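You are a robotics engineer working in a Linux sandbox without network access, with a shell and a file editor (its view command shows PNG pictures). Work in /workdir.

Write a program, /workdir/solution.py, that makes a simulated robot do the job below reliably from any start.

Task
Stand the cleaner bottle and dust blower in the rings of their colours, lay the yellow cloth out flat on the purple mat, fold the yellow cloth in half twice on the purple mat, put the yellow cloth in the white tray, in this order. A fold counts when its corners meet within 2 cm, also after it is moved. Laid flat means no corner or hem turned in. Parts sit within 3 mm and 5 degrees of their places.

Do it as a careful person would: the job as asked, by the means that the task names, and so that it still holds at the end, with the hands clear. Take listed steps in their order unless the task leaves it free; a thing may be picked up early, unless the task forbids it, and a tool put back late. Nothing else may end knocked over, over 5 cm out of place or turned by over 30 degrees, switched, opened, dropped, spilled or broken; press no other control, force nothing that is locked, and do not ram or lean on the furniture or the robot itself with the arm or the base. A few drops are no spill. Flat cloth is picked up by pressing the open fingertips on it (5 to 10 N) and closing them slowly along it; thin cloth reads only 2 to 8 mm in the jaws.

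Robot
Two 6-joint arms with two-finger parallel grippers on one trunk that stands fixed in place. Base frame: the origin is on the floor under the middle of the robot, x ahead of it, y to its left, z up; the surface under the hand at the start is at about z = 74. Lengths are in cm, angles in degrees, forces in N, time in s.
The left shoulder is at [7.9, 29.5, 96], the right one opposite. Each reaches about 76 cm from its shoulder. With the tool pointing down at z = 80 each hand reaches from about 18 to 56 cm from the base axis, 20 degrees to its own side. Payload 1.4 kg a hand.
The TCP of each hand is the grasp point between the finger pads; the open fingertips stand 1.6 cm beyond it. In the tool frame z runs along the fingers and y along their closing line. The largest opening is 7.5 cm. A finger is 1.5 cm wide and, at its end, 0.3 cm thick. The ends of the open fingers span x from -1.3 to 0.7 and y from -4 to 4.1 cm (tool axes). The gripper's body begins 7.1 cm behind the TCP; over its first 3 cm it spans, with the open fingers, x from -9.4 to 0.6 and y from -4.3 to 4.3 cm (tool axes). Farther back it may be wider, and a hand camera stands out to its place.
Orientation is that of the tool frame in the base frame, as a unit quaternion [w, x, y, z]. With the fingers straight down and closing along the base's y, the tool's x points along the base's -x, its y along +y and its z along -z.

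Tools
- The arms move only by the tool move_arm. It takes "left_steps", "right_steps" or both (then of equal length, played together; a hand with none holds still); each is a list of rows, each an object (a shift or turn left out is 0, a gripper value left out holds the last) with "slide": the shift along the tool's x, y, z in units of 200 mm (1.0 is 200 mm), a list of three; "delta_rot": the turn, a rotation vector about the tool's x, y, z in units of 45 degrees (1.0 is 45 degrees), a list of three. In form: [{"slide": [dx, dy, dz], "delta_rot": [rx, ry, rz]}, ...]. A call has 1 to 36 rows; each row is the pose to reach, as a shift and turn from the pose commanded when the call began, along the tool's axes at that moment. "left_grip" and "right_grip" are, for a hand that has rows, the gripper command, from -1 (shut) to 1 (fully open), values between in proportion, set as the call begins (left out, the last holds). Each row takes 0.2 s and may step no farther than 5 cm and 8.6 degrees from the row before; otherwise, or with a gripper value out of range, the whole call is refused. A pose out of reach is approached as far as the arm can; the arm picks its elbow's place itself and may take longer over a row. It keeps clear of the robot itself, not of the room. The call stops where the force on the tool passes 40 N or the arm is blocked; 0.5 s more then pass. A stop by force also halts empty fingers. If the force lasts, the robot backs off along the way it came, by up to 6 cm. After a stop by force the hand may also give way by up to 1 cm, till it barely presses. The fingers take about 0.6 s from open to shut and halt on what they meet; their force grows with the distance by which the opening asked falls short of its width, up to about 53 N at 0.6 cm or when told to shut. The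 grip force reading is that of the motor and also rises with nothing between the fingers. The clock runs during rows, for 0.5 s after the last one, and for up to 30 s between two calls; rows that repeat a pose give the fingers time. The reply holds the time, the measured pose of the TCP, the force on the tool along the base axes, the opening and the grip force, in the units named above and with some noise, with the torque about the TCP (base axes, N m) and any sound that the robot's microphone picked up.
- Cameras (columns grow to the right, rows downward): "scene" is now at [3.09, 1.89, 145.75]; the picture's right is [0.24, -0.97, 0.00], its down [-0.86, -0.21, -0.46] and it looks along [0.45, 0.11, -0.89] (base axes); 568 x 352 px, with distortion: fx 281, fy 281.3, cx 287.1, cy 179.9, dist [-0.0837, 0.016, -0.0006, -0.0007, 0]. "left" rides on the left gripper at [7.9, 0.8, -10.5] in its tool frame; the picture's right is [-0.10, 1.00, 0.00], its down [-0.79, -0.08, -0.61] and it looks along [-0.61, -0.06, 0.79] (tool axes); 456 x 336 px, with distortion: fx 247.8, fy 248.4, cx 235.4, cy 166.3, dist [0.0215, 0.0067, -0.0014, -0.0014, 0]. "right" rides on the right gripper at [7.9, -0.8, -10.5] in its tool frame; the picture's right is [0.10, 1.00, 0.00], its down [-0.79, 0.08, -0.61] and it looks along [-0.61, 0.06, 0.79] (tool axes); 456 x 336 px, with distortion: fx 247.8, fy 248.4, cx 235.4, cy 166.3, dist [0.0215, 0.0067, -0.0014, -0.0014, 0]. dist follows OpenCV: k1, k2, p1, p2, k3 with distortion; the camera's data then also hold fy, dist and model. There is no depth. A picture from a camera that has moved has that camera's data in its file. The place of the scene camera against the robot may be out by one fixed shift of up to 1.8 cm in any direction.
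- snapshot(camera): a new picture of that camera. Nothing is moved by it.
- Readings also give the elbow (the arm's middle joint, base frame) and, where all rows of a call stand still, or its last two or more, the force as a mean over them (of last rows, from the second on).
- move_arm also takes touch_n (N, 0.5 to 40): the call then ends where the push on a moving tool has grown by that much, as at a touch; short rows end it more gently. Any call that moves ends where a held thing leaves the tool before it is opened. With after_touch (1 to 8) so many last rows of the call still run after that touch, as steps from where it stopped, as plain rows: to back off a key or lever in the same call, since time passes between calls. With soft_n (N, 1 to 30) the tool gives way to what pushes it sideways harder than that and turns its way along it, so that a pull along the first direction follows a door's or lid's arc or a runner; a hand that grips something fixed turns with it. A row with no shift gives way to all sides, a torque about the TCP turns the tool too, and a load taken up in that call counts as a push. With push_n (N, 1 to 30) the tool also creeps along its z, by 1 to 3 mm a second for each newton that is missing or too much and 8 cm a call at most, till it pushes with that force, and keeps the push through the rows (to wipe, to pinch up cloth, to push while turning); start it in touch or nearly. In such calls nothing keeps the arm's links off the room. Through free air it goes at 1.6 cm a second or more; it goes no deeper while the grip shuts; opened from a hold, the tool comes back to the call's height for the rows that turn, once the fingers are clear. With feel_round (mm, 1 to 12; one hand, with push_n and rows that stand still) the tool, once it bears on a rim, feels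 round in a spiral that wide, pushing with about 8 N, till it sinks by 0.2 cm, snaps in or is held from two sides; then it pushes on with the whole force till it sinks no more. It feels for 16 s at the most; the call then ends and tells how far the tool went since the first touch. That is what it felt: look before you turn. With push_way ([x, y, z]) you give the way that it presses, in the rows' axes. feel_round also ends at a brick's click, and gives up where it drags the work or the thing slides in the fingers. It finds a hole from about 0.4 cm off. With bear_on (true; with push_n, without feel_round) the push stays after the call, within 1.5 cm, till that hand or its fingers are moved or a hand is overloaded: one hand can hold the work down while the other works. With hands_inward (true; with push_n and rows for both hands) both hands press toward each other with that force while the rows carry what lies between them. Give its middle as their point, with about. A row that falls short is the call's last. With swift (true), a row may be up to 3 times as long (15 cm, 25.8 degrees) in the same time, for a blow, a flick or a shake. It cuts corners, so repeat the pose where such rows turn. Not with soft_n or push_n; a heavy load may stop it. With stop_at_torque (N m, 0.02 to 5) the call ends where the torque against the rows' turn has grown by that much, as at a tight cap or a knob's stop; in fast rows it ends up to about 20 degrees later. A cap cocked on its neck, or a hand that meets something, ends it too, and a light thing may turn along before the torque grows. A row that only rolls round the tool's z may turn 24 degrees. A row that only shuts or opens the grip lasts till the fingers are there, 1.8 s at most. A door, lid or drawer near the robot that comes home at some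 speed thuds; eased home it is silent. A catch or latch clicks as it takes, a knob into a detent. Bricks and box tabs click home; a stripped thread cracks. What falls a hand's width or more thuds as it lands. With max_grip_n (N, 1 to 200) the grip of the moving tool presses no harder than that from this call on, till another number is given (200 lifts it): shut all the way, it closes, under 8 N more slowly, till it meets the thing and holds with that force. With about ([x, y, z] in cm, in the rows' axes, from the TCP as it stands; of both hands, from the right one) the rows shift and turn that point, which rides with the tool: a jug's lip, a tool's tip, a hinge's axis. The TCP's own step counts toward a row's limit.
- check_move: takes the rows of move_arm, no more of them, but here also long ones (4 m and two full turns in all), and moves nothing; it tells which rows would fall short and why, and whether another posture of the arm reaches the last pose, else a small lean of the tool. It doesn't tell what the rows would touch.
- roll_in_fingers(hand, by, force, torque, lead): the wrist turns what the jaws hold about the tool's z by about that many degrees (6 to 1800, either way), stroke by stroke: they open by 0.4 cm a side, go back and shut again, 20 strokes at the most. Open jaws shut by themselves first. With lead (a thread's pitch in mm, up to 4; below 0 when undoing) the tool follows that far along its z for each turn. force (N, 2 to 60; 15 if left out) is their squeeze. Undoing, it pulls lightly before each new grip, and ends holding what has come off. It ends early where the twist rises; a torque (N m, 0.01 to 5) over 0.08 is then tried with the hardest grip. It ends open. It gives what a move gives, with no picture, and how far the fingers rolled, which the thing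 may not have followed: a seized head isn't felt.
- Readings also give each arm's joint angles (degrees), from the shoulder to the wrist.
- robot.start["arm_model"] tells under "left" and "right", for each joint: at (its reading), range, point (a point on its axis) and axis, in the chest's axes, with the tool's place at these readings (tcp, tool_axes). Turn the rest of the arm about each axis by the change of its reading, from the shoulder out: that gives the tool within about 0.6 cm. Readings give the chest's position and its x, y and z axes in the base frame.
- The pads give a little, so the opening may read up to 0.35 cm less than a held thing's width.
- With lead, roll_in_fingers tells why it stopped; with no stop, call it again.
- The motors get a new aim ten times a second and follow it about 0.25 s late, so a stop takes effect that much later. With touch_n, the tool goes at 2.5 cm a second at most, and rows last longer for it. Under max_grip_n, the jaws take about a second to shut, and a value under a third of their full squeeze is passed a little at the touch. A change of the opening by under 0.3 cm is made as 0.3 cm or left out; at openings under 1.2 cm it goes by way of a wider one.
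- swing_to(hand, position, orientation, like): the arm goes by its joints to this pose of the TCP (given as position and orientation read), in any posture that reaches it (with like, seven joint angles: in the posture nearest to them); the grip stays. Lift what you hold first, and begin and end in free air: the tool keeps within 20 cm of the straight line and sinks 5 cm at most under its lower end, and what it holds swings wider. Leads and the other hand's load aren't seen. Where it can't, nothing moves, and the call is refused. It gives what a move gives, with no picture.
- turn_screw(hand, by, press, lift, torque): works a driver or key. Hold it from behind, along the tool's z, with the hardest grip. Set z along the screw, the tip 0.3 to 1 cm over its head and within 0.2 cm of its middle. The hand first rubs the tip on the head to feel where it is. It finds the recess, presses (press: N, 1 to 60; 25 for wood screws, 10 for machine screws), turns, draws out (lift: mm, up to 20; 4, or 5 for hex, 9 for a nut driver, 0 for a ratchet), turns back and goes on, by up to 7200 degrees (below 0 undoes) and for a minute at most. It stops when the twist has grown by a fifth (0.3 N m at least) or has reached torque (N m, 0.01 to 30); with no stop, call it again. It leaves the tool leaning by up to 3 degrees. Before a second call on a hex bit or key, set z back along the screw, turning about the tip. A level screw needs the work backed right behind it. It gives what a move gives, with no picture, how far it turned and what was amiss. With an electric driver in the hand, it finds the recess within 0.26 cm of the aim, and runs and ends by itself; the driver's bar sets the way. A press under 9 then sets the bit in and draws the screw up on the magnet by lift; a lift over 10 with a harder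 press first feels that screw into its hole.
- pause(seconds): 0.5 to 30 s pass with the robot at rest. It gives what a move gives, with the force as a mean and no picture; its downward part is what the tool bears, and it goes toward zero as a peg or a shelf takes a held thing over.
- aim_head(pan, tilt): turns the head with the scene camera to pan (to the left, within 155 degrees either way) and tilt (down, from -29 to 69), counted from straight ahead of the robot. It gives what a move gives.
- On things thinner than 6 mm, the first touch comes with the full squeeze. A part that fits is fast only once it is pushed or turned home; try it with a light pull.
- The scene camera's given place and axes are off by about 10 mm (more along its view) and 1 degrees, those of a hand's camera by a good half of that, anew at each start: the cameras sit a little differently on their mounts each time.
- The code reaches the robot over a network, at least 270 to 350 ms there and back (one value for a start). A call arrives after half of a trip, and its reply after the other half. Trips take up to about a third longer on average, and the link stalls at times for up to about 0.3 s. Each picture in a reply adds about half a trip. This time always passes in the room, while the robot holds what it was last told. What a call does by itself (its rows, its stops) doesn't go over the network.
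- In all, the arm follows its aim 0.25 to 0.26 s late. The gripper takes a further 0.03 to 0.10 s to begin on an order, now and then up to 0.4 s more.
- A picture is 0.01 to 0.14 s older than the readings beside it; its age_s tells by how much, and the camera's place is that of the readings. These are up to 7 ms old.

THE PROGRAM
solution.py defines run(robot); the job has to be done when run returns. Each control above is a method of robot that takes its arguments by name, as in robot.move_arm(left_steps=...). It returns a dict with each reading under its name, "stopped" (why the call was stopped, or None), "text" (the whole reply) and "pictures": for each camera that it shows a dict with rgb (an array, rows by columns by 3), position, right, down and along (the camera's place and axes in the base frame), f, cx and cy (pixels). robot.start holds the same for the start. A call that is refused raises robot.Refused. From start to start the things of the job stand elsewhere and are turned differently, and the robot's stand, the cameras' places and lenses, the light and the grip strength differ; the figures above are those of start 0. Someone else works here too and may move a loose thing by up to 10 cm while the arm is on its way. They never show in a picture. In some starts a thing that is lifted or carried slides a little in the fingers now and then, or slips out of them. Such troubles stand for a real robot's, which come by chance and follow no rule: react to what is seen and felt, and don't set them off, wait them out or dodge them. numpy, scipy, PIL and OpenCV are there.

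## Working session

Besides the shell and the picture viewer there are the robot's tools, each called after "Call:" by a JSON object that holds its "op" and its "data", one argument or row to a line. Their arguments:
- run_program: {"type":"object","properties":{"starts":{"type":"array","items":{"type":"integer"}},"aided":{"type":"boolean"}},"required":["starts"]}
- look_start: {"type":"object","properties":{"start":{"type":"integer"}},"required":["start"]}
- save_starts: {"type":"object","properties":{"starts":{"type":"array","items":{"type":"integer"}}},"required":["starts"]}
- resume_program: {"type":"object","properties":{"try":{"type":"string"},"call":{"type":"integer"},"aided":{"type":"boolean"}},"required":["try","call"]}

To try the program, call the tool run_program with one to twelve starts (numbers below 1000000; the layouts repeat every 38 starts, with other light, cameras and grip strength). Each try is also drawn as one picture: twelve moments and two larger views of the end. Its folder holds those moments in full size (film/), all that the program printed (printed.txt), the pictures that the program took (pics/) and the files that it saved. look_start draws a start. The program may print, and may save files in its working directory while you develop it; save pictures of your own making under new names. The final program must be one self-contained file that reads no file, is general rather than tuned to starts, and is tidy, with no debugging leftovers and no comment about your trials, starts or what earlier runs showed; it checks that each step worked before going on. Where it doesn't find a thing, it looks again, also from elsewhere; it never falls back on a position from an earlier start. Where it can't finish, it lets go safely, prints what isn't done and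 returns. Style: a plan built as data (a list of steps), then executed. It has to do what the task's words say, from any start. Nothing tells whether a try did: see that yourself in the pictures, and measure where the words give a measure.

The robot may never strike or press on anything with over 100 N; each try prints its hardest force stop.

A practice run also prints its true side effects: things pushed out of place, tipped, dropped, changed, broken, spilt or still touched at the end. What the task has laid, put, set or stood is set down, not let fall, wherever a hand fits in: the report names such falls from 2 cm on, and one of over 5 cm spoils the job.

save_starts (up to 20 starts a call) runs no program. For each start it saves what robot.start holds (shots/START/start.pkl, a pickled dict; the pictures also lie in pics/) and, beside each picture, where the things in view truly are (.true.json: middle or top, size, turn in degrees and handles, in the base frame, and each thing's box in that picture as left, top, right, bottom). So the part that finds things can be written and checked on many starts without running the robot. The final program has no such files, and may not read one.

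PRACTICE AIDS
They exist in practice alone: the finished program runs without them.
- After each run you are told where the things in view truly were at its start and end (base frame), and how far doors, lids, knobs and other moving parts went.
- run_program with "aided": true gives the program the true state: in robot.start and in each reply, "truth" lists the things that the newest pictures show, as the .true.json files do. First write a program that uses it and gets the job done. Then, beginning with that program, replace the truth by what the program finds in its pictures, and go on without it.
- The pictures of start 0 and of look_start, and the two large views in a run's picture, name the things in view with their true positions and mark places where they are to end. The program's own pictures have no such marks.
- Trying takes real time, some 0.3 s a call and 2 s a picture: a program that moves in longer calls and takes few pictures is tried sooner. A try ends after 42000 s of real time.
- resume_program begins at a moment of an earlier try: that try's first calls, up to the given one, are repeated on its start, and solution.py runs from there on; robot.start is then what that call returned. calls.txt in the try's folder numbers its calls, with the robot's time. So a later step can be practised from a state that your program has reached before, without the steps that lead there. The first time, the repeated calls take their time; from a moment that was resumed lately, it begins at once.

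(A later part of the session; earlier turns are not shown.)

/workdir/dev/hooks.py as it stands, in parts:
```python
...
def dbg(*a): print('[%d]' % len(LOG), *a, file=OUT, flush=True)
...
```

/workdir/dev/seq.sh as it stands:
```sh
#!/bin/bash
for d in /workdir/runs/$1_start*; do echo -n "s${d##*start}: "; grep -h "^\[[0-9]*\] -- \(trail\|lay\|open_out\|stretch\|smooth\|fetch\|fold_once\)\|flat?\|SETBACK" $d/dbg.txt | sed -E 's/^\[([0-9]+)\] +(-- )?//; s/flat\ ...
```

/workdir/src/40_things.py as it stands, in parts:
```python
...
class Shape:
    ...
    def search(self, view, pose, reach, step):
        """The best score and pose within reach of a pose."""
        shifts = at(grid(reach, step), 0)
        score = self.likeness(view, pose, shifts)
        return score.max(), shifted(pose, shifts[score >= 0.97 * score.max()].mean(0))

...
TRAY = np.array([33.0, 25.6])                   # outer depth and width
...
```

Call:
{"op": "run_program", "data": {
  "starts": [1016,1017,1018,1019,1020,1021,1022,1023,1024,1025,1026,1027]
}}

```text
start 1016: the program ran to its end; ended at 1953 s after 875 calls; force stops 0; side effects: none; picture: runs/156_start1016/film.png
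truly, at the start (base frame, cm): blue screen cleaner bottle middle [35.1, 5.8, 81.2], turned 109.0 degrees; red dust blower middle [46.9, 4.6, 80.4], turned 139.0 degrees; yellow cloth middle [46.6, -24.6, 76.0], its own corners [[41.3, -21.8, 74.1], [41.4, -32.5, 74.1], [52.6, -24.6, 74.2], [43.0, -16.3, 76.6]], 26% lying open; purple mat top [54.6, 8.6, 74.0], turned -90.0 degrees; white tray top [41.2, 28.9, 74.4], turned -94.0 degrees; white tray middle [45.0, 28.7, 75.8], turned -94.0 degrees
truly, at the end (base frame, cm): blue screen cleaner bottle middle [57.8, 32.9, 81.6], turned 152.0 degrees; red dust blower middle [56.9, 23.0, 80.8], turned 162.0 degrees; yellow cloth middle [41.7, 29.7, 74.8], its own corners [[33.1, 21.8, 74.5], [32.8, 22.4, 75.5], [32.6, 21.2, 75.5], [33.5, 21.4, 74.5]], 27% lying open; purple mat top [54.6, 8.6, 74.0], turned -90.0 degrees; white tray top [41.2, 28.9, 74.4], turned -94.0 degrees; white tray middle [45.0, 28.7, 75.8], turned -94.0 degrees; red-taped hard disk middle [37.6, 74.8, 79.6], turned -90.0 degrees; disk holder middle [37.6, 74.8, 75.6], turned -90.0 degrees
Once more, since the corners of the yellow cloth do not meet: lay the yellow cloth flat on the mat.
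Once more, since the corners of the yellow cloth do not meet: lay the yellow cloth flat on the mat.

start 1017: the program ran to its end; ended at 2758 s after 1241 calls; force stops 0; side effects: none; picture: runs/156_start1017/film.png
truly, at the start (base frame, cm): blue screen cleaner bottle middle [32.9, 4.7, 81.2], turned -147.0 degrees; red dust blower middle [34.7, 12.7, 80.4], turned 177.0 degrees; yellow cloth middle [46.1, -38.2, 76.1], its own corners [[44.4, -33.8, 74.1], [36.7, -37.9, 74.5], [49.3, -43.1, 74.7], [50.0, -32.0, 75.2]], 22% lying open; purple mat top [49.6, -1.4, 74.0], turned -90.0 degrees; white tray top [31.8, 36.9, 74.4], turned -90.0 degrees; white tray middle [35.6, 36.9, 75.8], turned -90.0 degrees
truly, at the end (base frame, cm): blue screen cleaner bottle middle [48.0, 41.9, 81.6], turned -43.0 degrees; red dust blower middle [47.9, 32.0, 80.8], turned -149.0 degrees; yellow cloth middle [31.8, 38.1, 74.8], its own corners [[22.8, 30.7, 75.3], [23.3, 30.0, 74.6], [22.8, 30.3, 74.5], [23.4, 30.4, 74.5]], 26% lying open; purple mat top [49.6, -1.4, 74.0], turned -90.0 degrees; white tray top [31.8, 36.9, 74.4], turned -90.0 degrees; white tray middle [35.6, 36.9, 75.8], turned -90.0 degrees; red-taped hard disk middle [32.6, 64.8, 79.6], turned -90.0 degrees; disk holder middle [32.6, 64.8, 75.6], turned -90.0 degrees; hard disk middle [32.6, 78.2, 80.4], turned -90.0 degrees
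Once more, since the corners of the yellow cloth do not meet: lay the yellow cloth flat on the mat.
Once more, since the yellow cloth did not come along: lay the yellow cloth flat on the mat.
Once more, since the corners of the yellow cloth do not meet: lay the yellow cloth flat on the mat.

start 1018: the program ran to its end; ended at 5008 s after 2122 calls; force stops 0; side effects: none; picture: runs/156_start1018/film.png
truly, at the start (base frame, cm): blue screen cleaner bottle middle [55.0, -0.1, 81.2], turned -155.0 degrees; red dust blower middle [35.8, -9.2, 80.4], turned -31.0 degrees; yellow cloth middle [49.3, -45.5, 75.9], its own corners [[44.4, -42.4, 74.1], [43.2, -53.0, 74.2], [59.3, -44.5, 74.1], [49.0, -36.8, 74.1]], 25% lying open; purple mat top [54.6, -6.4, 74.0], turned -90.0 degrees; white tray top [36.8, 31.9, 74.4], turned -90.0 degrees; white tray middle [40.6, 31.9, 75.8], turned -90.0 degrees
truly, at the end (base frame, cm): blue screen cleaner bottle middle [53.2, 36.9, 81.6], turned -115.0 degrees; red dust blower middle [53.0, 26.9, 80.8], turned 34.0 degrees; yellow cloth middle [59.6, -3.4, 74.6], its own corners [[61.5, -19.8, 74.3], [62.2, 12.8, 74.7], [49.1, 13.5, 74.1], [51.2, -21.2, 74.6]], 45% lying open; purple mat top [54.6, -6.4, 74.0], turned -90.0 degrees; white tray top [36.8, 31.9, 74.4], turned -90.0 degrees; red-taped hard disk middle [37.6, 59.8, 79.6], turned -90.0 degrees; white tray middle [40.6, 31.9, 75.8], turned -90.0 degrees; disk holder middle [37.6, 59.8, 75.6], turned -90.0 degrees
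Once more, since the corners of the yellow cloth do not meet: lay the yellow cloth flat on the mat.
Once more, since the corners of the yellow cloth do not meet: lay the yellow cloth flat on the mat.
Once more, since the corners of the yellow cloth do not meet: lay the yellow cloth flat on the mat.
Once more, since the corners of the yellow cloth do not meet: lay the yellow cloth flat on the mat.
Once more, since the corners of the yellow cloth do not meet: lay the yellow cloth flat on the mat.
Stopped: the yellow cloth does not lie flat. Not done: lay the yellow cloth flat on the mat; fold the yellow cloth in half; fold the yellow cloth in half again; put the yellow cloth in the tray.

start 1019: the program ran to its end; ended at 5257 s after 2252 calls; force stops 0; side effects: none; picture: runs/156_start1019/film.png
truly, at the start (base frame, cm): blue screen cleaner bottle middle [29.3, 14.3, 81.2], turned 52.0 degrees; red dust blower middle [46.0, -9.2, 80.4], turned -175.0 degrees; yellow cloth middle [39.2, -39.1, 75.9], its own corners [[34.5, -34.9, 74.1], [31.8, -45.1, 74.1], [45.7, -38.0, 74.1], [38.4, -31.4, 74.6]], 24% lying open; purple mat top [49.6, -1.4, 74.0], turned -90.0 degrees; white tray top [31.8, 36.9, 74.4], turned -90.0 degrees; white tray middle [35.6, 36.9, 75.8], turned -90.0 degrees
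truly, at the end (base frame, cm): blue screen cleaner bottle middle [48.1, 42.0, 81.6], turned 133.0 degrees; red dust blower middle [48.1, 31.8, 80.8], turned -98.0 degrees; yellow cloth middle [33.1, 36.5, 75.2], its own corners [[24.9, 27.6, 74.6], [26.9, 25.3, 76.0], [25.4, 30.3, 76.1], [25.1, 30.4, 76.2]], 26% lying open; purple mat top [49.6, -1.4, 74.0], turned -90.0 degrees; white tray top [31.8, 36.9, 74.4], turned -90.0 degrees; white tray middle [35.6, 36.9, 75.8], turned -90.0 degrees; red-taped hard disk middle [32.6, 64.8, 79.6], turned -90.0 degrees; disk holder middle [32.6, 64.8, 75.6], turned -90.0 degrees; hard disk middle [32.6, 78.2, 80.4], turned -90.0 degrees
Once more, since the yellow cloth did not come along: lay the yellow cloth flat on the mat.
Once more, since the corners of the yellow cloth do not meet: lay the yellow cloth flat on the mat.
Once more, since the corners of the yellow cloth do not meet: lay the yellow cloth flat on the mat.
Once more, since the corners of the yellow cloth do not meet: lay the yellow cloth flat on the mat.
Time is short: the corners of the yellow cloth may be more than 2 cm apart.
Once more, since the yellow cloth does not lie folded twice on the mat: lay the yellow cloth flat on the mat.
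Time is short: the corners of the yellow cloth may be more than 2 cm apart.
Once more, since the corners of the yellow cloth do not meet: lay the yellow cloth flat on the mat.
Stopped: the yellow cloth does not lie flat. Not done: lay the yellow cloth flat on the mat; fold the yellow cloth in half; fold the yellow cloth in half again; put the yellow cloth in the tray.

start 1020: the program ran to its end; ended at 5320 s after 2185 calls; force stops 0; side effects: none; picture: runs/156_start1020/film.png
truly, at the start (base frame, cm): blue screen cleaner bottle middle [41.9, 12.4, 81.2], turned -11.0 degrees; red dust blower middle [50.7, 27.4, 80.4], turned 75.0 degrees; yellow cloth middle [44.9, -28.9, 75.7], its own corners [[41.2, -24.0, 74.1], [37.3, -34.4, 74.1], [53.4, -29.7, 74.1], [49.4, -20.4, 74.1]], 25% lying open; purple mat top [49.6, 8.6, 74.0], turned -90.0 degrees; white tray top [31.8, 46.9, 74.4], turned -90.0 degrees; red-taped hard disk middle [32.6, 74.8, 79.6], turned -90.0 degrees; white tray middle [35.6, 46.9, 75.8], turned -90.0 degrees; disk holder middle [32.6, 74.8, 75.6], turned -90.0 degrees; disk dock middle [32.6, 94.8, 80.7], turned -90.0 degrees
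truly, at the end (base frame, cm): blue screen cleaner bottle middle [47.8, 51.9, 81.6], turned 39.0 degrees; red dust blower middle [47.9, 41.9, 80.8], turned 92.0 degrees; yellow cloth middle [32.0, 47.1, 74.8], its own corners [[24.0, 39.1, 74.5], [24.2, 39.1, 75.6], [23.3, 38.7, 76.1], [23.6, 38.8, 74.5]], 25% lying open; purple mat top [49.6, 8.6, 74.0], turned -90.0 degrees; white tray top [31.8, 46.9, 74.4], turned -90.0 degrees; white tray middle [35.6, 46.9, 75.8], turned -90.0 degrees; disk holder middle [32.6, 74.8, 75.6], turned -90.0 degrees
Once more, since the corners of the yellow cloth do not meet: lay the yellow cloth flat on the mat.
Once more, since the yellow cloth does not lie folded twice on the mat: lay the yellow cloth flat on the mat.
Once more, since the corners of the yellow cloth do not meet: lay the yellow cloth flat on the mat.
Once more, since the corners of the yellow cloth do not meet: lay the yellow cloth flat on the mat.
Once more, since the corners of the yellow cloth do not meet: lay the yellow cloth flat on the mat.

start 1021: the program ran to its end; ended at 935 s after 427 calls; force stops 0; side effects: none; picture: runs/156_start1021/film.png
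truly, at the start (base frame, cm): blue screen cleaner bottle middle [54.7, 12.6, 81.2], turned -10.0 degrees; red dust blower middle [58.0, 0.6, 80.4], turned -56.0 degrees; yellow cloth middle [38.0, -28.6, 75.8], its own corners [[34.9, -22.9, 74.1], [28.4, -30.8, 74.4], [42.4, -33.6, 74.1], [43.0, -21.7, 74.1]], 24% lying open; purple mat top [54.6, 8.6, 74.0], turned -90.0 degrees; white tray top [36.8, 46.9, 74.4], turned -90.0 degrees; white tray middle [40.6, 46.9, 75.8], turned -90.0 degrees
truly, at the end (base frame, cm): blue screen cleaner bottle middle [53.2, 52.0, 81.6], turned 35.0 degrees; red dust blower middle [53.1, 42.0, 80.8], turned -11.0 degrees; yellow cloth middle [37.8, 48.9, 74.8], its own corners [[29.0, 40.4, 74.8], [29.2, 40.3, 74.9], [29.3, 40.8, 76.0], [29.8, 40.8, 74.5]], 26% lying open; purple mat top [54.6, 8.6, 74.0], turned -90.0 degrees; white tray top [36.8, 46.9, 74.4], turned -90.0 degrees; white tray middle [40.6, 46.9, 75.8], turned -90.0 degrees; disk holder middle [37.6, 74.8, 75.6], turned -90.0 degrees

start 1022: the program ran to its end; ended at 5081 s after 1920 calls; force stops 0; side effects: none; picture: runs/156_start1022/film.png
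truly, at the start (base frame, cm): blue screen cleaner bottle middle [40.5, 5.3, 81.2], turned 10.0 degrees; red dust blower middle [51.0, -4.6, 80.4], turned -152.0 degrees; yellow cloth middle [43.6, -36.0, 75.8], its own corners [[37.7, -33.3, 74.1], [38.3, -43.9, 74.2], [51.7, -34.0, 74.1], [43.3, -26.7, 74.1]], 27% lying open; purple mat top [54.6, -1.4, 74.0], turned -90.0 degrees; white tray top [36.8, 36.9, 74.4], turned -90.0 degrees; white tray middle [40.6, 36.9, 75.8], turned -90.0 degrees; red-taped hard disk middle [37.6, 64.8, 79.6], turned -90.0 degrees; disk holder middle [37.6, 64.8, 75.6], turned -90.0 degrees; hard disk middle [37.6, 78.2, 80.4], turned -90.0 degrees; hard disk middle [37.6, 82.0, 80.4], turned -90.0 degrees; black knurled nut middle [37.6, 84.8, 87.6], turned -90.0 degrees; blue hold-down bar middle [37.6, 84.8, 86.1], turned -90.0 degrees
truly, at the end (base frame, cm): blue screen cleaner bottle middle [52.9, 41.7, 81.6], turned 60.0 degrees; red dust blower middle [53.0, 32.1, 80.8], turned -113.0 degrees; yellow cloth middle [53.7, 1.5, 74.6], its own corners [[48.2, 24.0, 75.4], [36.1, -6.0, 75.4], [63.3, -21.5, 74.5], [58.7, 9.0, 75.8]], 68% lying open; purple mat top [54.6, -1.4, 74.0], turned -90.0 degrees; white tray top [36.8, 36.9, 74.4], turned -90.0 degrees; white tray middle [40.6, 36.9, 75.8], turned -90.0 degrees; red-taped hard disk middle [37.6, 64.8, 79.6], turned -90.0 degrees; disk holder middle [37.6, 64.8, 75.6], turned -90.0 degrees
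Once more, since the corners of the yellow cloth do not meet: lay the yellow cloth flat on the mat.
Once more, since the corners of the yellow cloth do not meet: lay the yellow cloth flat on the mat.
Stopped: the yellow cloth does not lie flat. Not done: lay the yellow cloth flat on the mat; fold the yellow cloth in half; fold the yellow cloth in half again; put the yellow cloth in the tray.

start 1023: the program ran to its end; ended at 4382 s after 1957 calls; force stops 0; side effects: none; picture: runs/156_start1023/film.png
truly, at the start (base frame, cm): blue screen cleaner bottle middle [52.4, 9.3, 81.2], turned -15.0 degrees; red dust blower middle [35.1, 18.1, 80.4], turned -107.0 degrees; yellow cloth middle [39.3, -31.7, 75.9], its own corners [[35.3, -27.1, 74.1], [30.4, -36.8, 75.2], [48.9, -32.6, 74.1], [40.7, -22.7, 74.1]], 25% lying open; purple mat top [54.6, 3.6, 74.0], turned -90.0 degrees; white tray top [36.8, 41.9, 74.4], turned -90.0 degrees; white tray middle [40.6, 41.9, 75.8], turned -90.0 degrees
truly, at the end (base frame, cm): blue screen cleaner bottle middle [52.9, 46.9, 81.6], turned 29.0 degrees; red dust blower middle [53.1, 36.9, 80.8], turned -69.0 degrees; yellow cloth middle [36.9, 43.1, 74.8], its own corners [[29.0, 34.8, 74.7], [29.2, 34.3, 75.3], [29.0, 34.1, 75.7], [29.0, 35.2, 75.6]], 26% lying open; purple mat top [54.6, 3.6, 74.0], turned -90.0 degrees; white tray top [36.8, 41.9, 74.4], turned -90.0 degrees; white tray middle [40.6, 41.9, 75.8], turned -90.0 degrees; red-taped hard disk middle [37.6, 69.8, 79.6], turned -90.0 degrees; disk holder middle [37.6, 69.8, 75.6], turned -90.0 degrees
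Once more, since the corners of the yellow cloth do not meet: lay the yellow cloth flat on the mat.
Once more, since the yellow cloth did not come along: lay the yellow cloth flat on the mat.
Once more, since the corners of the yellow cloth do not meet: lay the yellow cloth flat on the mat.
Once more, since the corners of the yellow cloth do not meet: lay the yellow cloth flat on the mat.
Once more, since the corners of the yellow cloth do not meet: lay the yellow cloth flat on the mat.
Once more, since the corners of the yellow cloth do not meet: lay the yellow cloth flat on the mat.

start 1024: the program ran to its end; ended at 5603 s after 2463 calls; force stops 0; side effects: none; picture: runs/156_start1024/film.png
truly, at the start (base frame, cm): blue screen cleaner bottle middle [29.0, 14.8, 81.2], turned -113.0 degrees; red dust blower middle [52.7, 18.8, 80.4], turned 74.0 degrees; yellow cloth middle [48.3, -34.0, 75.9], its own corners [[44.5, -29.8, 74.1], [38.5, -37.7, 74.3], [54.0, -37.0, 74.5], [50.2, -27.2, 74.2]], 24% lying open; purple mat top [49.6, 3.6, 74.0], turned -90.0 degrees; white tray top [31.8, 41.9, 74.4], turned -90.0 degrees; white tray middle [35.6, 41.9, 75.8], turned -90.0 degrees; red-taped hard disk middle [32.6, 69.8, 79.6], turned -90.0 degrees; disk holder middle [32.6, 69.8, 75.6], turned -90.0 degrees; hard disk middle [32.6, 83.2, 80.4], turned -90.0 degrees
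truly, at the end (base frame, cm): blue screen cleaner bottle middle [47.9, 46.8, 81.6], turned -41.0 degrees; red dust blower middle [47.9, 37.0, 80.8], turned 97.0 degrees; yellow cloth middle [46.7, 3.1, 74.7], its own corners [[55.7, -5.7, 74.1], [51.7, -5.6, 74.1], [52.8, -7.1, 74.5], [52.1, -7.2, 74.7]], 27% lying open; purple mat top [49.6, 3.6, 74.0], turned -90.0 degrees; white tray top [31.8, 41.9, 74.4], turned -90.0 degrees; white tray middle [35.6, 41.9, 75.8], turned -90.0 degrees; red-taped hard disk middle [32.6, 69.8, 79.6], turned -90.0 degrees; disk holder middle [32.6, 69.8, 75.6], turned -90.0 degrees
Once more, since the yellow cloth is not where it was seen: lay the yellow cloth flat on the mat.
Once more, since the corners of the yellow cloth do not meet: lay the yellow cloth flat on the mat.
Once more, since the yellow cloth is not where it was seen: lay the yellow cloth flat on the mat.
Once more, since the corners of the yellow cloth do not meet: lay the yellow cloth flat on the mat.
Once more, since the yellow cloth is not where it was seen: lay the yellow cloth flat on the mat.
Once more, since the yellow cloth is not where it was seen: lay the yellow cloth flat on the mat.
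Once more, since the corners of the yellow cloth do not meet: lay the yellow cloth flat on the mat.
Stopped: the yellow cloth does not lie flat. Not done: lay the yellow cloth flat on the mat; fold the yellow cloth in half; fold the yellow cloth in half again; put the yellow cloth in the tray.

start 1025: the program ran to its end; ended at 5263 s after 2121 calls; force stops 0; side effects: none; picture: runs/156_start1025/film.png
truly, at the start (base frame, cm): blue screen cleaner bottle middle [42.9, 22.1, 81.2], turned -81.0 degrees; red dust blower middle [43.2, 4.7, 80.4], turned -9.0 degrees; yellow cloth middle [46.4, -30.4, 75.8], its own corners [[41.0, -27.7, 74.1], [39.0, -37.5, 74.5], [54.9, -29.3, 74.1], [47.2, -20.0, 74.1]], 29% lying open; purple mat top [54.6, 8.6, 74.0], turned -90.0 degrees; white tray top [36.8, 46.9, 74.4], turned -90.0 degrees; red-taped hard disk middle [37.6, 74.8, 79.6], turned -90.0 degrees; white tray middle [40.6, 46.9, 75.8], turned -90.0 degrees; disk holder middle [37.6, 74.8, 75.6], turned -90.0 degrees; hard disk middle [37.6, 88.2, 80.4], turned -90.0 degrees; disk dock middle [37.6, 94.8, 80.7], turned -90.0 degrees
truly, at the end (base frame, cm): blue screen cleaner bottle middle [52.9, 52.0, 81.6], turned -45.0 degrees; red dust blower middle [53.1, 41.7, 80.8], turned 67.0 degrees; yellow cloth middle [35.7, 46.3, 74.8], its own corners [[27.6, 38.4, 76.1], [28.2, 40.0, 74.7], [26.8, 38.2, 74.9], [27.5, 38.0, 75.0]], 26% lying open; purple mat top [54.6, 8.6, 74.0], turned -90.0 degrees; white tray top [36.8, 46.9, 74.4], turned -90.0 degrees; white tray middle [40.6, 46.9, 75.8], turned -90.0 degrees
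Once more, since the corners of the yellow cloth do not meet: lay the yellow cloth flat on the mat.
Once more, since the corners of the yellow cloth do not meet: lay the yellow cloth flat on the mat.
Once more, since the corners of the yellow cloth do not meet: lay the yellow cloth flat on the mat.
Once more, since the corners of the yellow cloth do not meet: lay the yellow cloth flat on the mat.
Time is short: the corners of the yellow cloth may be more than 2 cm apart.

start 1026: the program ran to its end; ended at 4056 s after 1701 calls; force stops 0; side effects: none; picture: runs/156_start1026/film.png
truly, at the start (base frame, cm): blue screen cleaner bottle middle [42.9, 16.1, 81.2], turned -69.0 degrees; red dust blower middle [60.9, 7.5, 80.4], turned 2.0 degrees; yellow cloth middle [43.9, -23.8, 75.8], its own corners [[37.6, -19.3, 74.1], [36.0, -30.8, 74.1], [51.3, -24.1, 74.1], [43.5, -15.6, 74.5]], 25% lying open; purple mat top [54.6, 8.6, 74.0], turned -90.0 degrees; white tray top [36.8, 46.9, 74.4], turned -90.0 degrees; white tray middle [40.6, 46.9, 75.8], turned -90.0 degrees; red-taped hard disk middle [37.6, 74.8, 79.6], turned -90.0 degrees; disk holder middle [37.6, 74.8, 75.6], turned -90.0 degrees; disk dock middle [37.6, 94.8, 80.7], turned -90.0 degrees
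truly, at the end (base frame, cm): blue screen cleaner bottle middle [53.0, 51.7, 81.6], turned -23.0 degrees; red dust blower middle [52.9, 41.9, 80.8], turned 40.0 degrees; yellow cloth middle [36.7, 48.0, 74.8], its own corners [[28.5, 38.9, 75.4], [28.6, 40.2, 75.7], [28.4, 39.6, 74.8], [28.8, 39.4, 75.2]], 26% lying open; purple mat top [54.6, 8.6, 74.0], turned -90.0 degrees; white tray top [36.8, 46.9, 74.4], turned -90.0 degrees; white tray middle [40.6, 46.9, 75.8], turned -90.0 degrees; disk holder middle [37.6, 74.8, 75.6], turned -90.0 degrees
Once more, since the corners of the yellow cloth do not meet: lay the yellow cloth flat on the mat.
Once more, since the yellow cloth did not come along: lay the yellow cloth flat on the mat.
Once more, since the corners of the yellow cloth do not meet: lay the yellow cloth flat on the mat.
Once more, since the corners of the yellow cloth do not meet: lay the yellow cloth flat on the mat.
Time is short: the corners of the yellow cloth may be more than 2 cm apart.

start 1027: the program ran to its end; ended at 4949 s after 1828 calls; force stops 0; side effects: none; picture: runs/156_start1027/film.png
truly, at the start (base frame, cm): blue screen cleaner bottle middle [46.8, 6.0, 81.2], turned 112.0 degrees; red dust blower middle [38.6, 17.0, 80.4], turned -73.0 degrees; yellow cloth middle [43.0, -30.8, 75.8], its own corners [[37.9, -27.2, 74.1], [36.4, -37.6, 74.4], [53.3, -30.5, 74.1], [43.7, -23.0, 74.1]], 26% lying open; purple mat top [49.6, -1.4, 74.0], turned -90.0 degrees; white tray top [31.8, 36.9, 74.4], turned -90.0 degrees; white tray middle [35.6, 36.9, 75.8], turned -90.0 degrees
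truly, at the end (base frame, cm): blue screen cleaner bottle middle [48.1, 42.1, 81.6], turned 147.0 degrees; red dust blower middle [48.1, 31.8, 80.8], turned -4.0 degrees; yellow cloth middle [59.4, 3.7, 75.1], its own corners [[59.0, -21.8, 74.8], [61.9, 4.7, 74.7], [49.1, 22.4, 75.0], [54.0, 9.5, 74.1]], 26% lying open; purple mat top [49.6, -1.4, 74.0], turned -90.0 degrees; white tray top [31.8, 36.9, 74.4], turned -90.0 degrees; white tray middle [35.6, 36.9, 75.8], turned -90.0 degrees; red-taped hard disk middle [32.6, 64.8, 79.6], turned -90.0 degrees; disk holder middle [32.6, 64.8, 75.6], turned -90.0 degrees
Once more, since the corners of the yellow cloth do not meet: lay the yellow cloth flat on the mat.
Stopped: the yellow cloth does not lie flat. Not done: lay the yellow cloth flat on the mat; fold the yellow cloth in half; fold the yellow cloth in half again; put the yellow cloth in the tray.
```

```bash
cd /workdir && bash dev/seq.sh 156 | cut -c1-1100
```

```text
s1016: .26 O@161 t t r r .84 L- s .93 x s 1.00 FOLD@465 ! .27 O@712 t t r r .81 L- s .65 x L+ s .73 ! .73 s .94 s 1.01 FOLD@1208 ! .25 O@1432 t t r .92 L- s 1.00 FOLD@1660 
s1017: .22 O@165 t t r r .88 L- s .78 s .91 s 1.00 FOLD@504 ! .26 O@728 t t ! .39 O@844 t r t r r .78 L- s .82 s .94 s .99 FOLD@1198 ! .25 O@1479 t t t r r .75 L- s .72 s .81 s .99 s 1.00 FOLD@1927 ! .26 O@2153 t t r r .82 L- s .65 s .66 s 1.00 FOLD@2507 
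s1018: .21 O@162 t t r r .85 L- s 1.00 FOLD@428 ! .26 O@613 t t r t t r t t r t t r t t r .75 L- s .80 s .91 s 1.00 FOLD@1347 ! .26 O@1625 t t r t t r r .78 L- s .85 s .94 s 1.00 FOLD@2109 ! .25 O@2335 t t ! .39 O@2439 t t r t r t t r t r t t r t t r .77 O@2996 t t r r t r r .72 L- s .78 s .93 s .99 FOLD@3435 ! .26 O@3657 t t r .70 L- s .99 s 1.00 s 1.00 FOLD@3954 ! .27 O@4310 t t r t r t r .74 L- s .98 s 1.00 s .99 m .98 s 1.00 s 1.01 lay (1.00, 8.00) t=4858 s .57 L+ s .46 .46 
s1019: .24 O@187 t t r .77 L- s 1.00 FOLD@405 ! .42 O@654 t t r .67 L- s .63 s .64 s 1.00 FOLD@955 ! .25 O@1240 t t t r .61 O@1422 t t t t r t t t r t r .88 L- s .76 s .90 s 1.00 FOLD@2031 ! .25 O@2346 t t r r ! .61 O@2534 t t t t r t r r r t t r .71 L- s .71 s .91 s .90 s .92 s .94 s .95 s .95 s .98 FOLD@3405 ! .26 O@3736 t t r r r t r t r .78 L- s .87 s .95 s 1.00 FOLD@4289 ! .23 O@4609 t t r r r .76 L- s .82 s .91 s .99 FOLD@5017 ! .27 .27 
s1020: .26 O@172 t t r r t t r .92 L- s 1.01 FOLD@554 ! .26 O@818 t t t t r r .90 L- s .65 s .67 s .83 s .99 FOLD@1335 ! .27 O@1610 t t r .82 L- s .90 s .97 FOLD@1867 ! .26 O@2131 t t t r .79 L- s .94 s 1.00 m 1.00 FOLD@2460 ! .26 O@2738 t t r t ! .43 O@2915 t t r r r t r r r .69 O@3294 t t r t r t r r t t r t t r .47 O@3819 t t ! .49 O@3906 t t r r r t r t t r r .81 L- s 1.01 FOLD@4451 ! .26 O@4761 t t r .75 L- s .99 s 1.01 m 1.00 FOLD@5046 
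s1021: .25 O@183 t t r r t r r .83 L- s .84 s .95 s 1.00 FOLD@625 
s1022: .27 O@167 t t r t r .87 L- s .84 s .91 s 1.00 FOLD@536 ! .26 O@758 t t r r r t r t r r .53 O@1152 t t r t t r t t t r t t r t t r t r .76 O@1802 t t r t t r t r t t r t r t r .63 O@2322 t t r t r t r t t r .76 L- s .69 s .92 s .99 s .99 s 1.00 m .99 FOLD@2934 ! .26 O@3177 t t t ! .25 O@3345 t t r t r t t r t t r t t r r .29 O@3886 t t r t t r t t r t t r t t r t r .37 O@4488 t t t r t r t t r t t r t t r t r .70 .70 
s1023: .24 O@172 t t r r r .72 L- s .92 s 1.00 FOLD@507 ! .27 O@743 t t r r .81 L- s .69 s .89 s 1.00 FOLD@1090 ! .20 O@1341 t t r r r .82 L- s 1.00 FOLD@1644 ! .26 O@1897 t t r r r t r r .81 L- s .66 s .95 s 1.01 FOLD@2394 ! .26 O@2586 t t r .80 L- s 1.00 s 1.01 FOLD@2841 ! .26 O@3102 t t r r .79 L- s 1.00 FOLD@3362 ! .25 O@3581 t t r r .84 L- s .63 s .65 s 1.00 FOLD@3925 
s1024: .24 O@196 t t r .82 L- s 1.00 s 1.00 FOLD@450 ! .51 O@600 t t r r .81 L- s .66 s .67 s .80 s .84 s .85 s .84 m .84 s .86 L+ s .93 s .99 FOLD@1253 ! .27 O@1540 t t t r .69 L- s .86 s .97 s 1.00 FOLD@1888 ! .50 O@2107 t t r t r t r t t r t r r .73 O@2548 t t t t r t r t t r .63 L- s .99 s 1.00 FOLD@3040 ! .26 O@3419 t t r r .72 L- s .87 s 1.00 FOLD@3726 ! .51 O@3914 t t t r t r r r t r r .74 O@4346 t t r t t r .71 L- s .98 s .99 m .99 FOLD@4729 ! .51 O@4880 t t t r r .76 L- s .67 s .67 s .99 FOLD@5284 ! .26 .26 
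s1025: .30 O@191 t t r t r r t r t t r t r .77 O@664 t t r .88 L- s .77 s 1.00 FOLD@942 ! .27 O@1250 t t r r .82 L- s .89 s .95 s 1.00 FOLD@1610 ! .26 O@1834 t t t r t r t t r t t r t r t t r .75 O@2466 t t r .76 L- s .91 s .98 s .99 s .98 s .99 FOLD@2850 ! .26 O@3146 t t t t r r r r t r t t r .73 O@3736 t t r .80 L- s .98 s 1.00 s 1.00 FOLD@4027 ! .26 O@4256 t t r t t r t t t t r .75 L- s .71 s .91 s .93 s .94 s 1.00 FOLD@4991 
s1026: .25 O@200 t t r r .78 L- s .95 s 1.01 FOLD@507 ! .26 O@729 t t r .69 L- s 1.00 s 1.01 FOLD@989 ! .17 O@1262 t t ! .19 O@1337 t t r .70 L- s .82 s .89 s 1.00 FOLD@1638 ! .26 O@1905 t t r r r r t t ! .38 O@2210 t t r r .82 L- s 1.01 FOLD@2474 ! .26 O@2656 t t r t r t r t t r t r t r .40 O@3143 t t r t r t r t r t t r .90 L- ! .59 L+ s .99 s 1.00 FOLD@3760 
s1027: .25 O@164 t t r r .81 L- s .78 s .90 s .99 FOLD@507 ! .26 O@738 t t ! .17 O@823 t t r t t t r r r r t r .31 O@1319 t ! .28 O@1354 t t t r r r t r r t t ! .30 O@1791 t t t r t ! .42 O@2032 t t r r .84 L- s .70 L- ! .32 O@2361 t t r t r r t r r t t r .89 O@2784 t t t t r r t t r t t r t t r t t r .30 O@3456 t t r r t r t t r r r .69 O@3912 t t r t t r t r t t r t t r r .39 O@4439 t t r r t r t r t t r t t r .26 .26 
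```

```bash
cd /workdir && python - <<'E'
import re,glob,collections
C=collections.Counter()
for f in sorted(glob.glob('runs/156_start*/dbg.txt')):
    out=[]
    for l in open(f):
        m=re.search(r'== (FOLD|TRAY) (\w+) seen (\S+) sides \[(.*?)\] rag (\S+)',l)
        if m:
            s=float(m[3]); d=max(abs(float(x)-17.9) for x in m[4].split()); out.append('%s%s%.1f(%.1f)'%(m[1][0],'+' if m[2]=='ok' else '-',max(s,1.5)+d+float(m[5]),s))
        m=re.search(r'SETBACK (.*)',l)
        if m and 'corners of' not in l: C[f[14:18],m[1][:110]]+=1
    print(f[14:18],*out)
for k,v in sorted(C.items()): print(v,*k)
E
grep -c CRASH runs/156*/dbg.txt | grep -v ":0"; grep -B7 "not where it was seen" runs/156_start1024/dbg.txt | cut -c1-150 | head -20
```

```text
1016 F-6.1(2.7) F-2.9(1.6) F+2.8(1.6) T+2.3(1.4)
1017 F-3.4(2.1) F-3.0(1.9) F+2.8(1.4) T+2.7(1.2)
1018 F-3.7(1.6) F-6.8(4.5) F-3.1(1.6) F-4.7(3.2) F-7.4(3.1)
1019 F-5.1(3.4) F-4.0(2.9) F-6.0(4.2) F+3.8(2.5) F+4.4(3.1) T-12.3(7.9)
1020 F-4.6(3.3) F-4.9(2.8) F-3.6(2.6) F-4.9(3.3) F+3.4(2.4) T+3.3(2.1)
1021 F+2.5(1.3) T+3.1(1.2)
1022 F-6.2(3.5) F-4.4(3.3)
1023 F-4.8(2.4) F-3.9(2.5) F-3.4(1.8) F-4.9(3.7) F-5.0(2.5) F+2.6(1.8) T+3.0(1.4)
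1024 F-4.4(2.5) F-4.7(2.7) F-5.9(2.9)
1025 F-7.6(3.9) F-6.0(3.1) F-5.0(3.0) F-4.6(3.1) F+3.8(2.7) T+3.7(2.4)
1026 F-5.3(2.1) F-3.1(1.7) F-4.5(2.7) F+3.5(2.5) T+2.7(1.8)
1027 F-4.8(2.9)
1 1016 the hands do not get at the yellow cloth hover<stretch<g<g
1 1017 the hands do not get at the yellow cloth hover<take<take_second<take_shoulder
1 1017 the yellow cloth did not come along carry<g<fold<g
1 1018 the hands do not get at the yellow cloth hover<take<take_second<take_shoulder
1 1019 the hands do not get at the yellow cloth hover<take<take_second<open_out
1 1019 the yellow cloth did not come along carry<g<pinch_ridge<g
1 1019 the yellow cloth does not lie folded twice on the mat lying<lying<lying<scoop
1 1020 the fingers came up empty pinch<g<take_tip<change_ends
1 1020 the yellow cloth did not come along carry<g<trail<g
1 1020 the yellow cloth does not lie folded twice on the mat lying<lying<lying<fold_twice
1 1022 the fingers came up empty pinch<g<take_tip<change_ends
1 1023 the yellow cloth did not come along carry<g<fold<g
4 1024 the yellow cloth is not where it was seen upper_layer<look_at_corner<g<side_miss
1 1026 the hands do not get at the yellow cloth hover<stretch<g<g
1 1026 the yellow cloth did not come along carry<g<fold<g
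2 1026 the yellow cloth did not come along carry<g<trail<g
1 1027 the fingers came up empty pinch<g<take<take_second
1 1027 the hands do not get at the yellow cloth hover<stretch<g<g
3 1027 the yellow cloth did not come along carry<g<trail<g
[268]    misses L -0.55 R -0.65
[275]    pressed left off [0.01 0.  ] h 0.25 right off [-0.1  -0.07] h -0.31
[275]    slide right [49. -7.] by [-0.6 -0.7] left [29.  9.] by [-0.5 -0.6]
[283]    margin left 0.1 at [28.    7.72 76.13]
[286]    lying folded ang [100. 103.  98. 101.] tipsides [17.1 35.2 17.4 35.3] sides [17.9 35.9 17.8 35.7] ragged 0.4 blunt [0.5 0.5 0.3 0.4] mid [40.
[288]    misses L -0.45 R 0.10
[290]    corner right 0 [1.  1.7] 1.97
[292]   !! SETBACK the yellow cloth is not where it was seen upper_layer<look_at_corner<g<side_miss
--
[975]    lying folded ang [ 97.  96. 100. 103.] tipsides [17.  35.6 17.1 34.8] sides [17.8 36.  17.9 34.8] ragged 0.4 blunt [0.2 0.5 0.4 0.5] mid [41.
[977]    misses L -0.20 R -0.55
[984]    pressed left off [ 0.06 -0.05] h 0.24 right off [-0.09 -0.03] h -0.35
[984]    slide right [50. -7.] by [-0.6 -0.6] left [34. 14.] by [-0.3 -0.3]
[995]    lying folded ang [100.  93. 100. 103.] tipsides [17.1 35.6 17.1 34.8] sides [17.8 35.9 17.9 34.9] ragged 0.3 blunt [0.3 0.3 0.4 0.5] mid [41.
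[997]    misses L -0.50 R 0.30
[999]    corner right 0 [0.65 1.25] 1.41
[1001]   !! SETBACK the yellow cloth is not where it was seen upper_layer<look_at_corner<g<side_miss
--
[1722]    misses L -0.45 R 0.30
[1729]    pressed left off [-0.02 -0.01] h 0.30 right off [-0.17  0.05] h -0.20
```

```bash
cd /workdir && grep -n "def colour" -B32 -A16 src/10_geometry.py | cut -c1-190; grep -n "^COLOURS\|^HUES" -A3 src/10_geometry.py; python - <<'E'
import cv2,numpy as np,glob
ims=[cv2.imread(f'runs/156_start1024/img/{n}.png') for n in ('292left','1001left','290right')]
cv2.imwrite('view/a.png',np.hstack(ims))
E
for s in 1022 1027; do echo s$s; grep -h "   hems\|-- open_out" runs/156_start$s/dbg.txt | python -c "
import sys,re
for l in sys.stdin:
    if 'open_out' in l: print('|',end=' '); continue
    fl=[float(a) for a,y0,y1 in re.findall(r'(\S+):\[\s*\S+\s+(\S+)\]-\[\s*\S+\s+(\S+)\]',l) if float(y0)>float(y1)]
    print(min(fl) if fl else '-',end=' ')
print()"; done
```

```text
161-        x, y = np.moveaxis(local[..., :2] / np.maximum(local[..., 2:], 1e-3), -1, 0)
162-        r2 = np.minimum(x * x + y * y, 2.5)
163-        k1, k2, p1, p2, k3 = self.distortion
164-        gain = 1 + r2 * (k1 + r2 * (k2 + r2 * k3))
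165-        u = x * gain + 2 * p1 * x * y + p2 * (r2 + 2 * x * x)
166-        v = y * gain + p1 * (r2 + 2 * y * y) + 2 * p2 * x * y
167-        return np.stack([u, v], -1) * self.lens.diagonal()[:2] + self.lens[:2, 2]
168-
169-    def local_rays(self, pixels):
170-        pixels = np.asarray(pixels, float)
171-        if not pixels.size:
172-            return np.zeros((0, 3))
173-        flat = cv2.undistortPointsIter(pixels.reshape(-1, 1, 2), self.lens, self.distortion, None, None,
174-                                       (cv2.TERM_CRITERIA_COUNT, 12, 0))
175-        return unit(at(flat.reshape(pixels.shape), 1.0))
176-
177-    def rays(self, pixels):
178-        return self.local_rays(pixels) @ self.axes.T
179-
180-    def on_plane(self, pixels, z):
181-        rays = self.rays(pixels)
182-        return self.position + rays * ((z - self.position[2]) / np.minimum(rays[..., 2:], -1e-3))
183-
184-    def shows(self, pixels, margin=2):
185-        height, width = self.hue.shape
186-        within = np.all((pixels >= margin) & (pixels <= np.array([width, height]) - 1 - margin), -1)
187-        return within & (sample(self.covered, pixels) < 0.5)
188-
189-    def mask_out(self, points):
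190-        """From now on, what lies behind the hull of these points counts as out of sight."""
191-        cv2.fillConvexPoly(self.covered, cv2.convexHull(np.clip(self.project(points), -2000, 2000).astype(np.int32)), 1)
192-
193:    def colour(self, name):
194-        """Which pixels have a named colour."""
195-        if name not in self.colours:
196-            hue, width, saturation, value = COLOURS[name]
197-            self.colours[name] = ((np.abs(wrap(self.hue - hue)) <= width) & (self.saturation >= saturation[0]) &
198-                                  (self.saturation <= saturation[1]) & (self.value >= value[0]) & (self.value <= value[1]))
199-        return self.colours[name]
200-
201-
202-def crossing(views, points):
203-    """Where the first camera's ray to its point passes the second's, and by how much it misses."""
204-    near, far = (unit(point - view.position) for view, point in zip(views, points))
205-    along, _, miss = np.linalg.solve(np.c_[near, -far, unit(np.cross(near, far))], views[1].position - views[0].position)
206-    return views[0].position + along * near, miss
207-
208-
209-def sample(image, pixels):
18:COLOURS = {"purple": (266, 30, (0.2, 1), (0.1, 1)), "yellow": (48, 17, (0.28, 1), (0.06, 1)),
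19-           "red": (2, 20, (0.4, 1), (0.08, 1)), "blue": (214, 21, (0.33, 1), (0.1, 1)),
20-           "pale": (0, 180, (0, 0.27), (0.25, 1)), "black": (0, 180, (0, 1), (0, 0.27))}
21-
s1022
| 6.4 0.5 0.4 | 8.4 3.3 4.6 - 13.8 12.6 | 3.9 1.8 7.7 7.3 - 3.9 4.6 | 4.4 16.4 - 5.8 16.9 6.7 6.8 | 7.7 - 4.2 0.0 0.5 | | 9.2 9.6 4.4 7.6 - 11.4 | - 2.4 6.0 2.5 7.8 - | 8.0 6.8 - 2.1 - 2.7 
s1027
| 2.6 0.5 0.6 | | 8.0 4.6 4.2 - - 5.4 | | 5.7 5.1 5.5 6.8 3.4 | 2.9 | 9.4 1.0 1.1 1.4 | 6.0 6.8 5.6 6.6 4.0 3.5 3.4 | - 1.6 - 16.2 5.1 4.6 | - 15.9 7.7 7.6 5.8 7.4 7.7 | 12.8 2.4 8.3 - 2.6 - | - 12.7 2.0 8.7 6.5 6.1 
```

View /workdir/view/a.png

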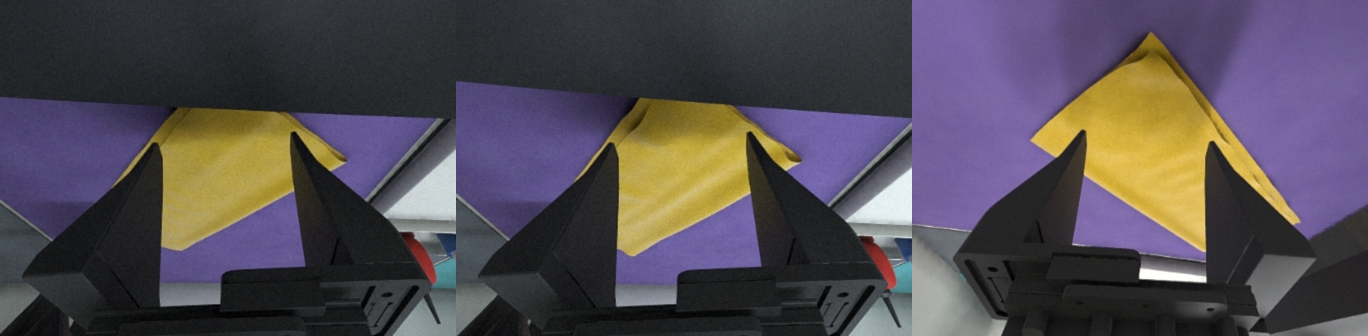

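```bash
cd /workdir && python - <<'E'
import cv2,numpy as np,glob,re,pickle
ims=[]
for f in sorted(glob.glob('runs/156_start*/dbg.txt')):
    ns=re.findall(r'\[(\d+)\]    corner left 3.*\n.*side miss (\S+)',open(f).read())
    for n,m in ns[:2]:
        im=cv2.imread(f[:-7]+f'img/{n}left.png')[:170,110:370].copy(); cv2.putText(im,f[14:18]+' '+m,(2,165),0,.45,(255,255,255)); ims.append(im)
ims=(ims+[ims[0]*0]*20)[:20]
cv2.imwrite('view/a.png',np.vstack([np.hstack(ims[i:i+5]) for i in range(0,20,5)]))
rows=[]
for s,lo in ((1022,1330),(1027,1100),(1025,930)):
    T=pickle.load(open(f'runs/156_start{s}/log.pkl','rb'))['extra']
    T=[(t,n) for t,n in T if t in('trail','rough') and n>lo][:12]; ims=[]
    for t,n in T:
        im=cv2.resize(cv2.imread(f'runs/156_start{s}/img/{n}scene.png')[70:260,170:500],(264,152),interpolation=cv2.INTER_AREA); cv2.putText(im,f'{s} {t} {n}',(2,12),0,.45,(255,255,255)); ims.append(im)
    rows+=[np.hstack(ims[:6]),np.hstack(ims[6:])]
cv2.imwrite('view/b.png',np.vstack(rows))
E
```

```text
(no output)
```

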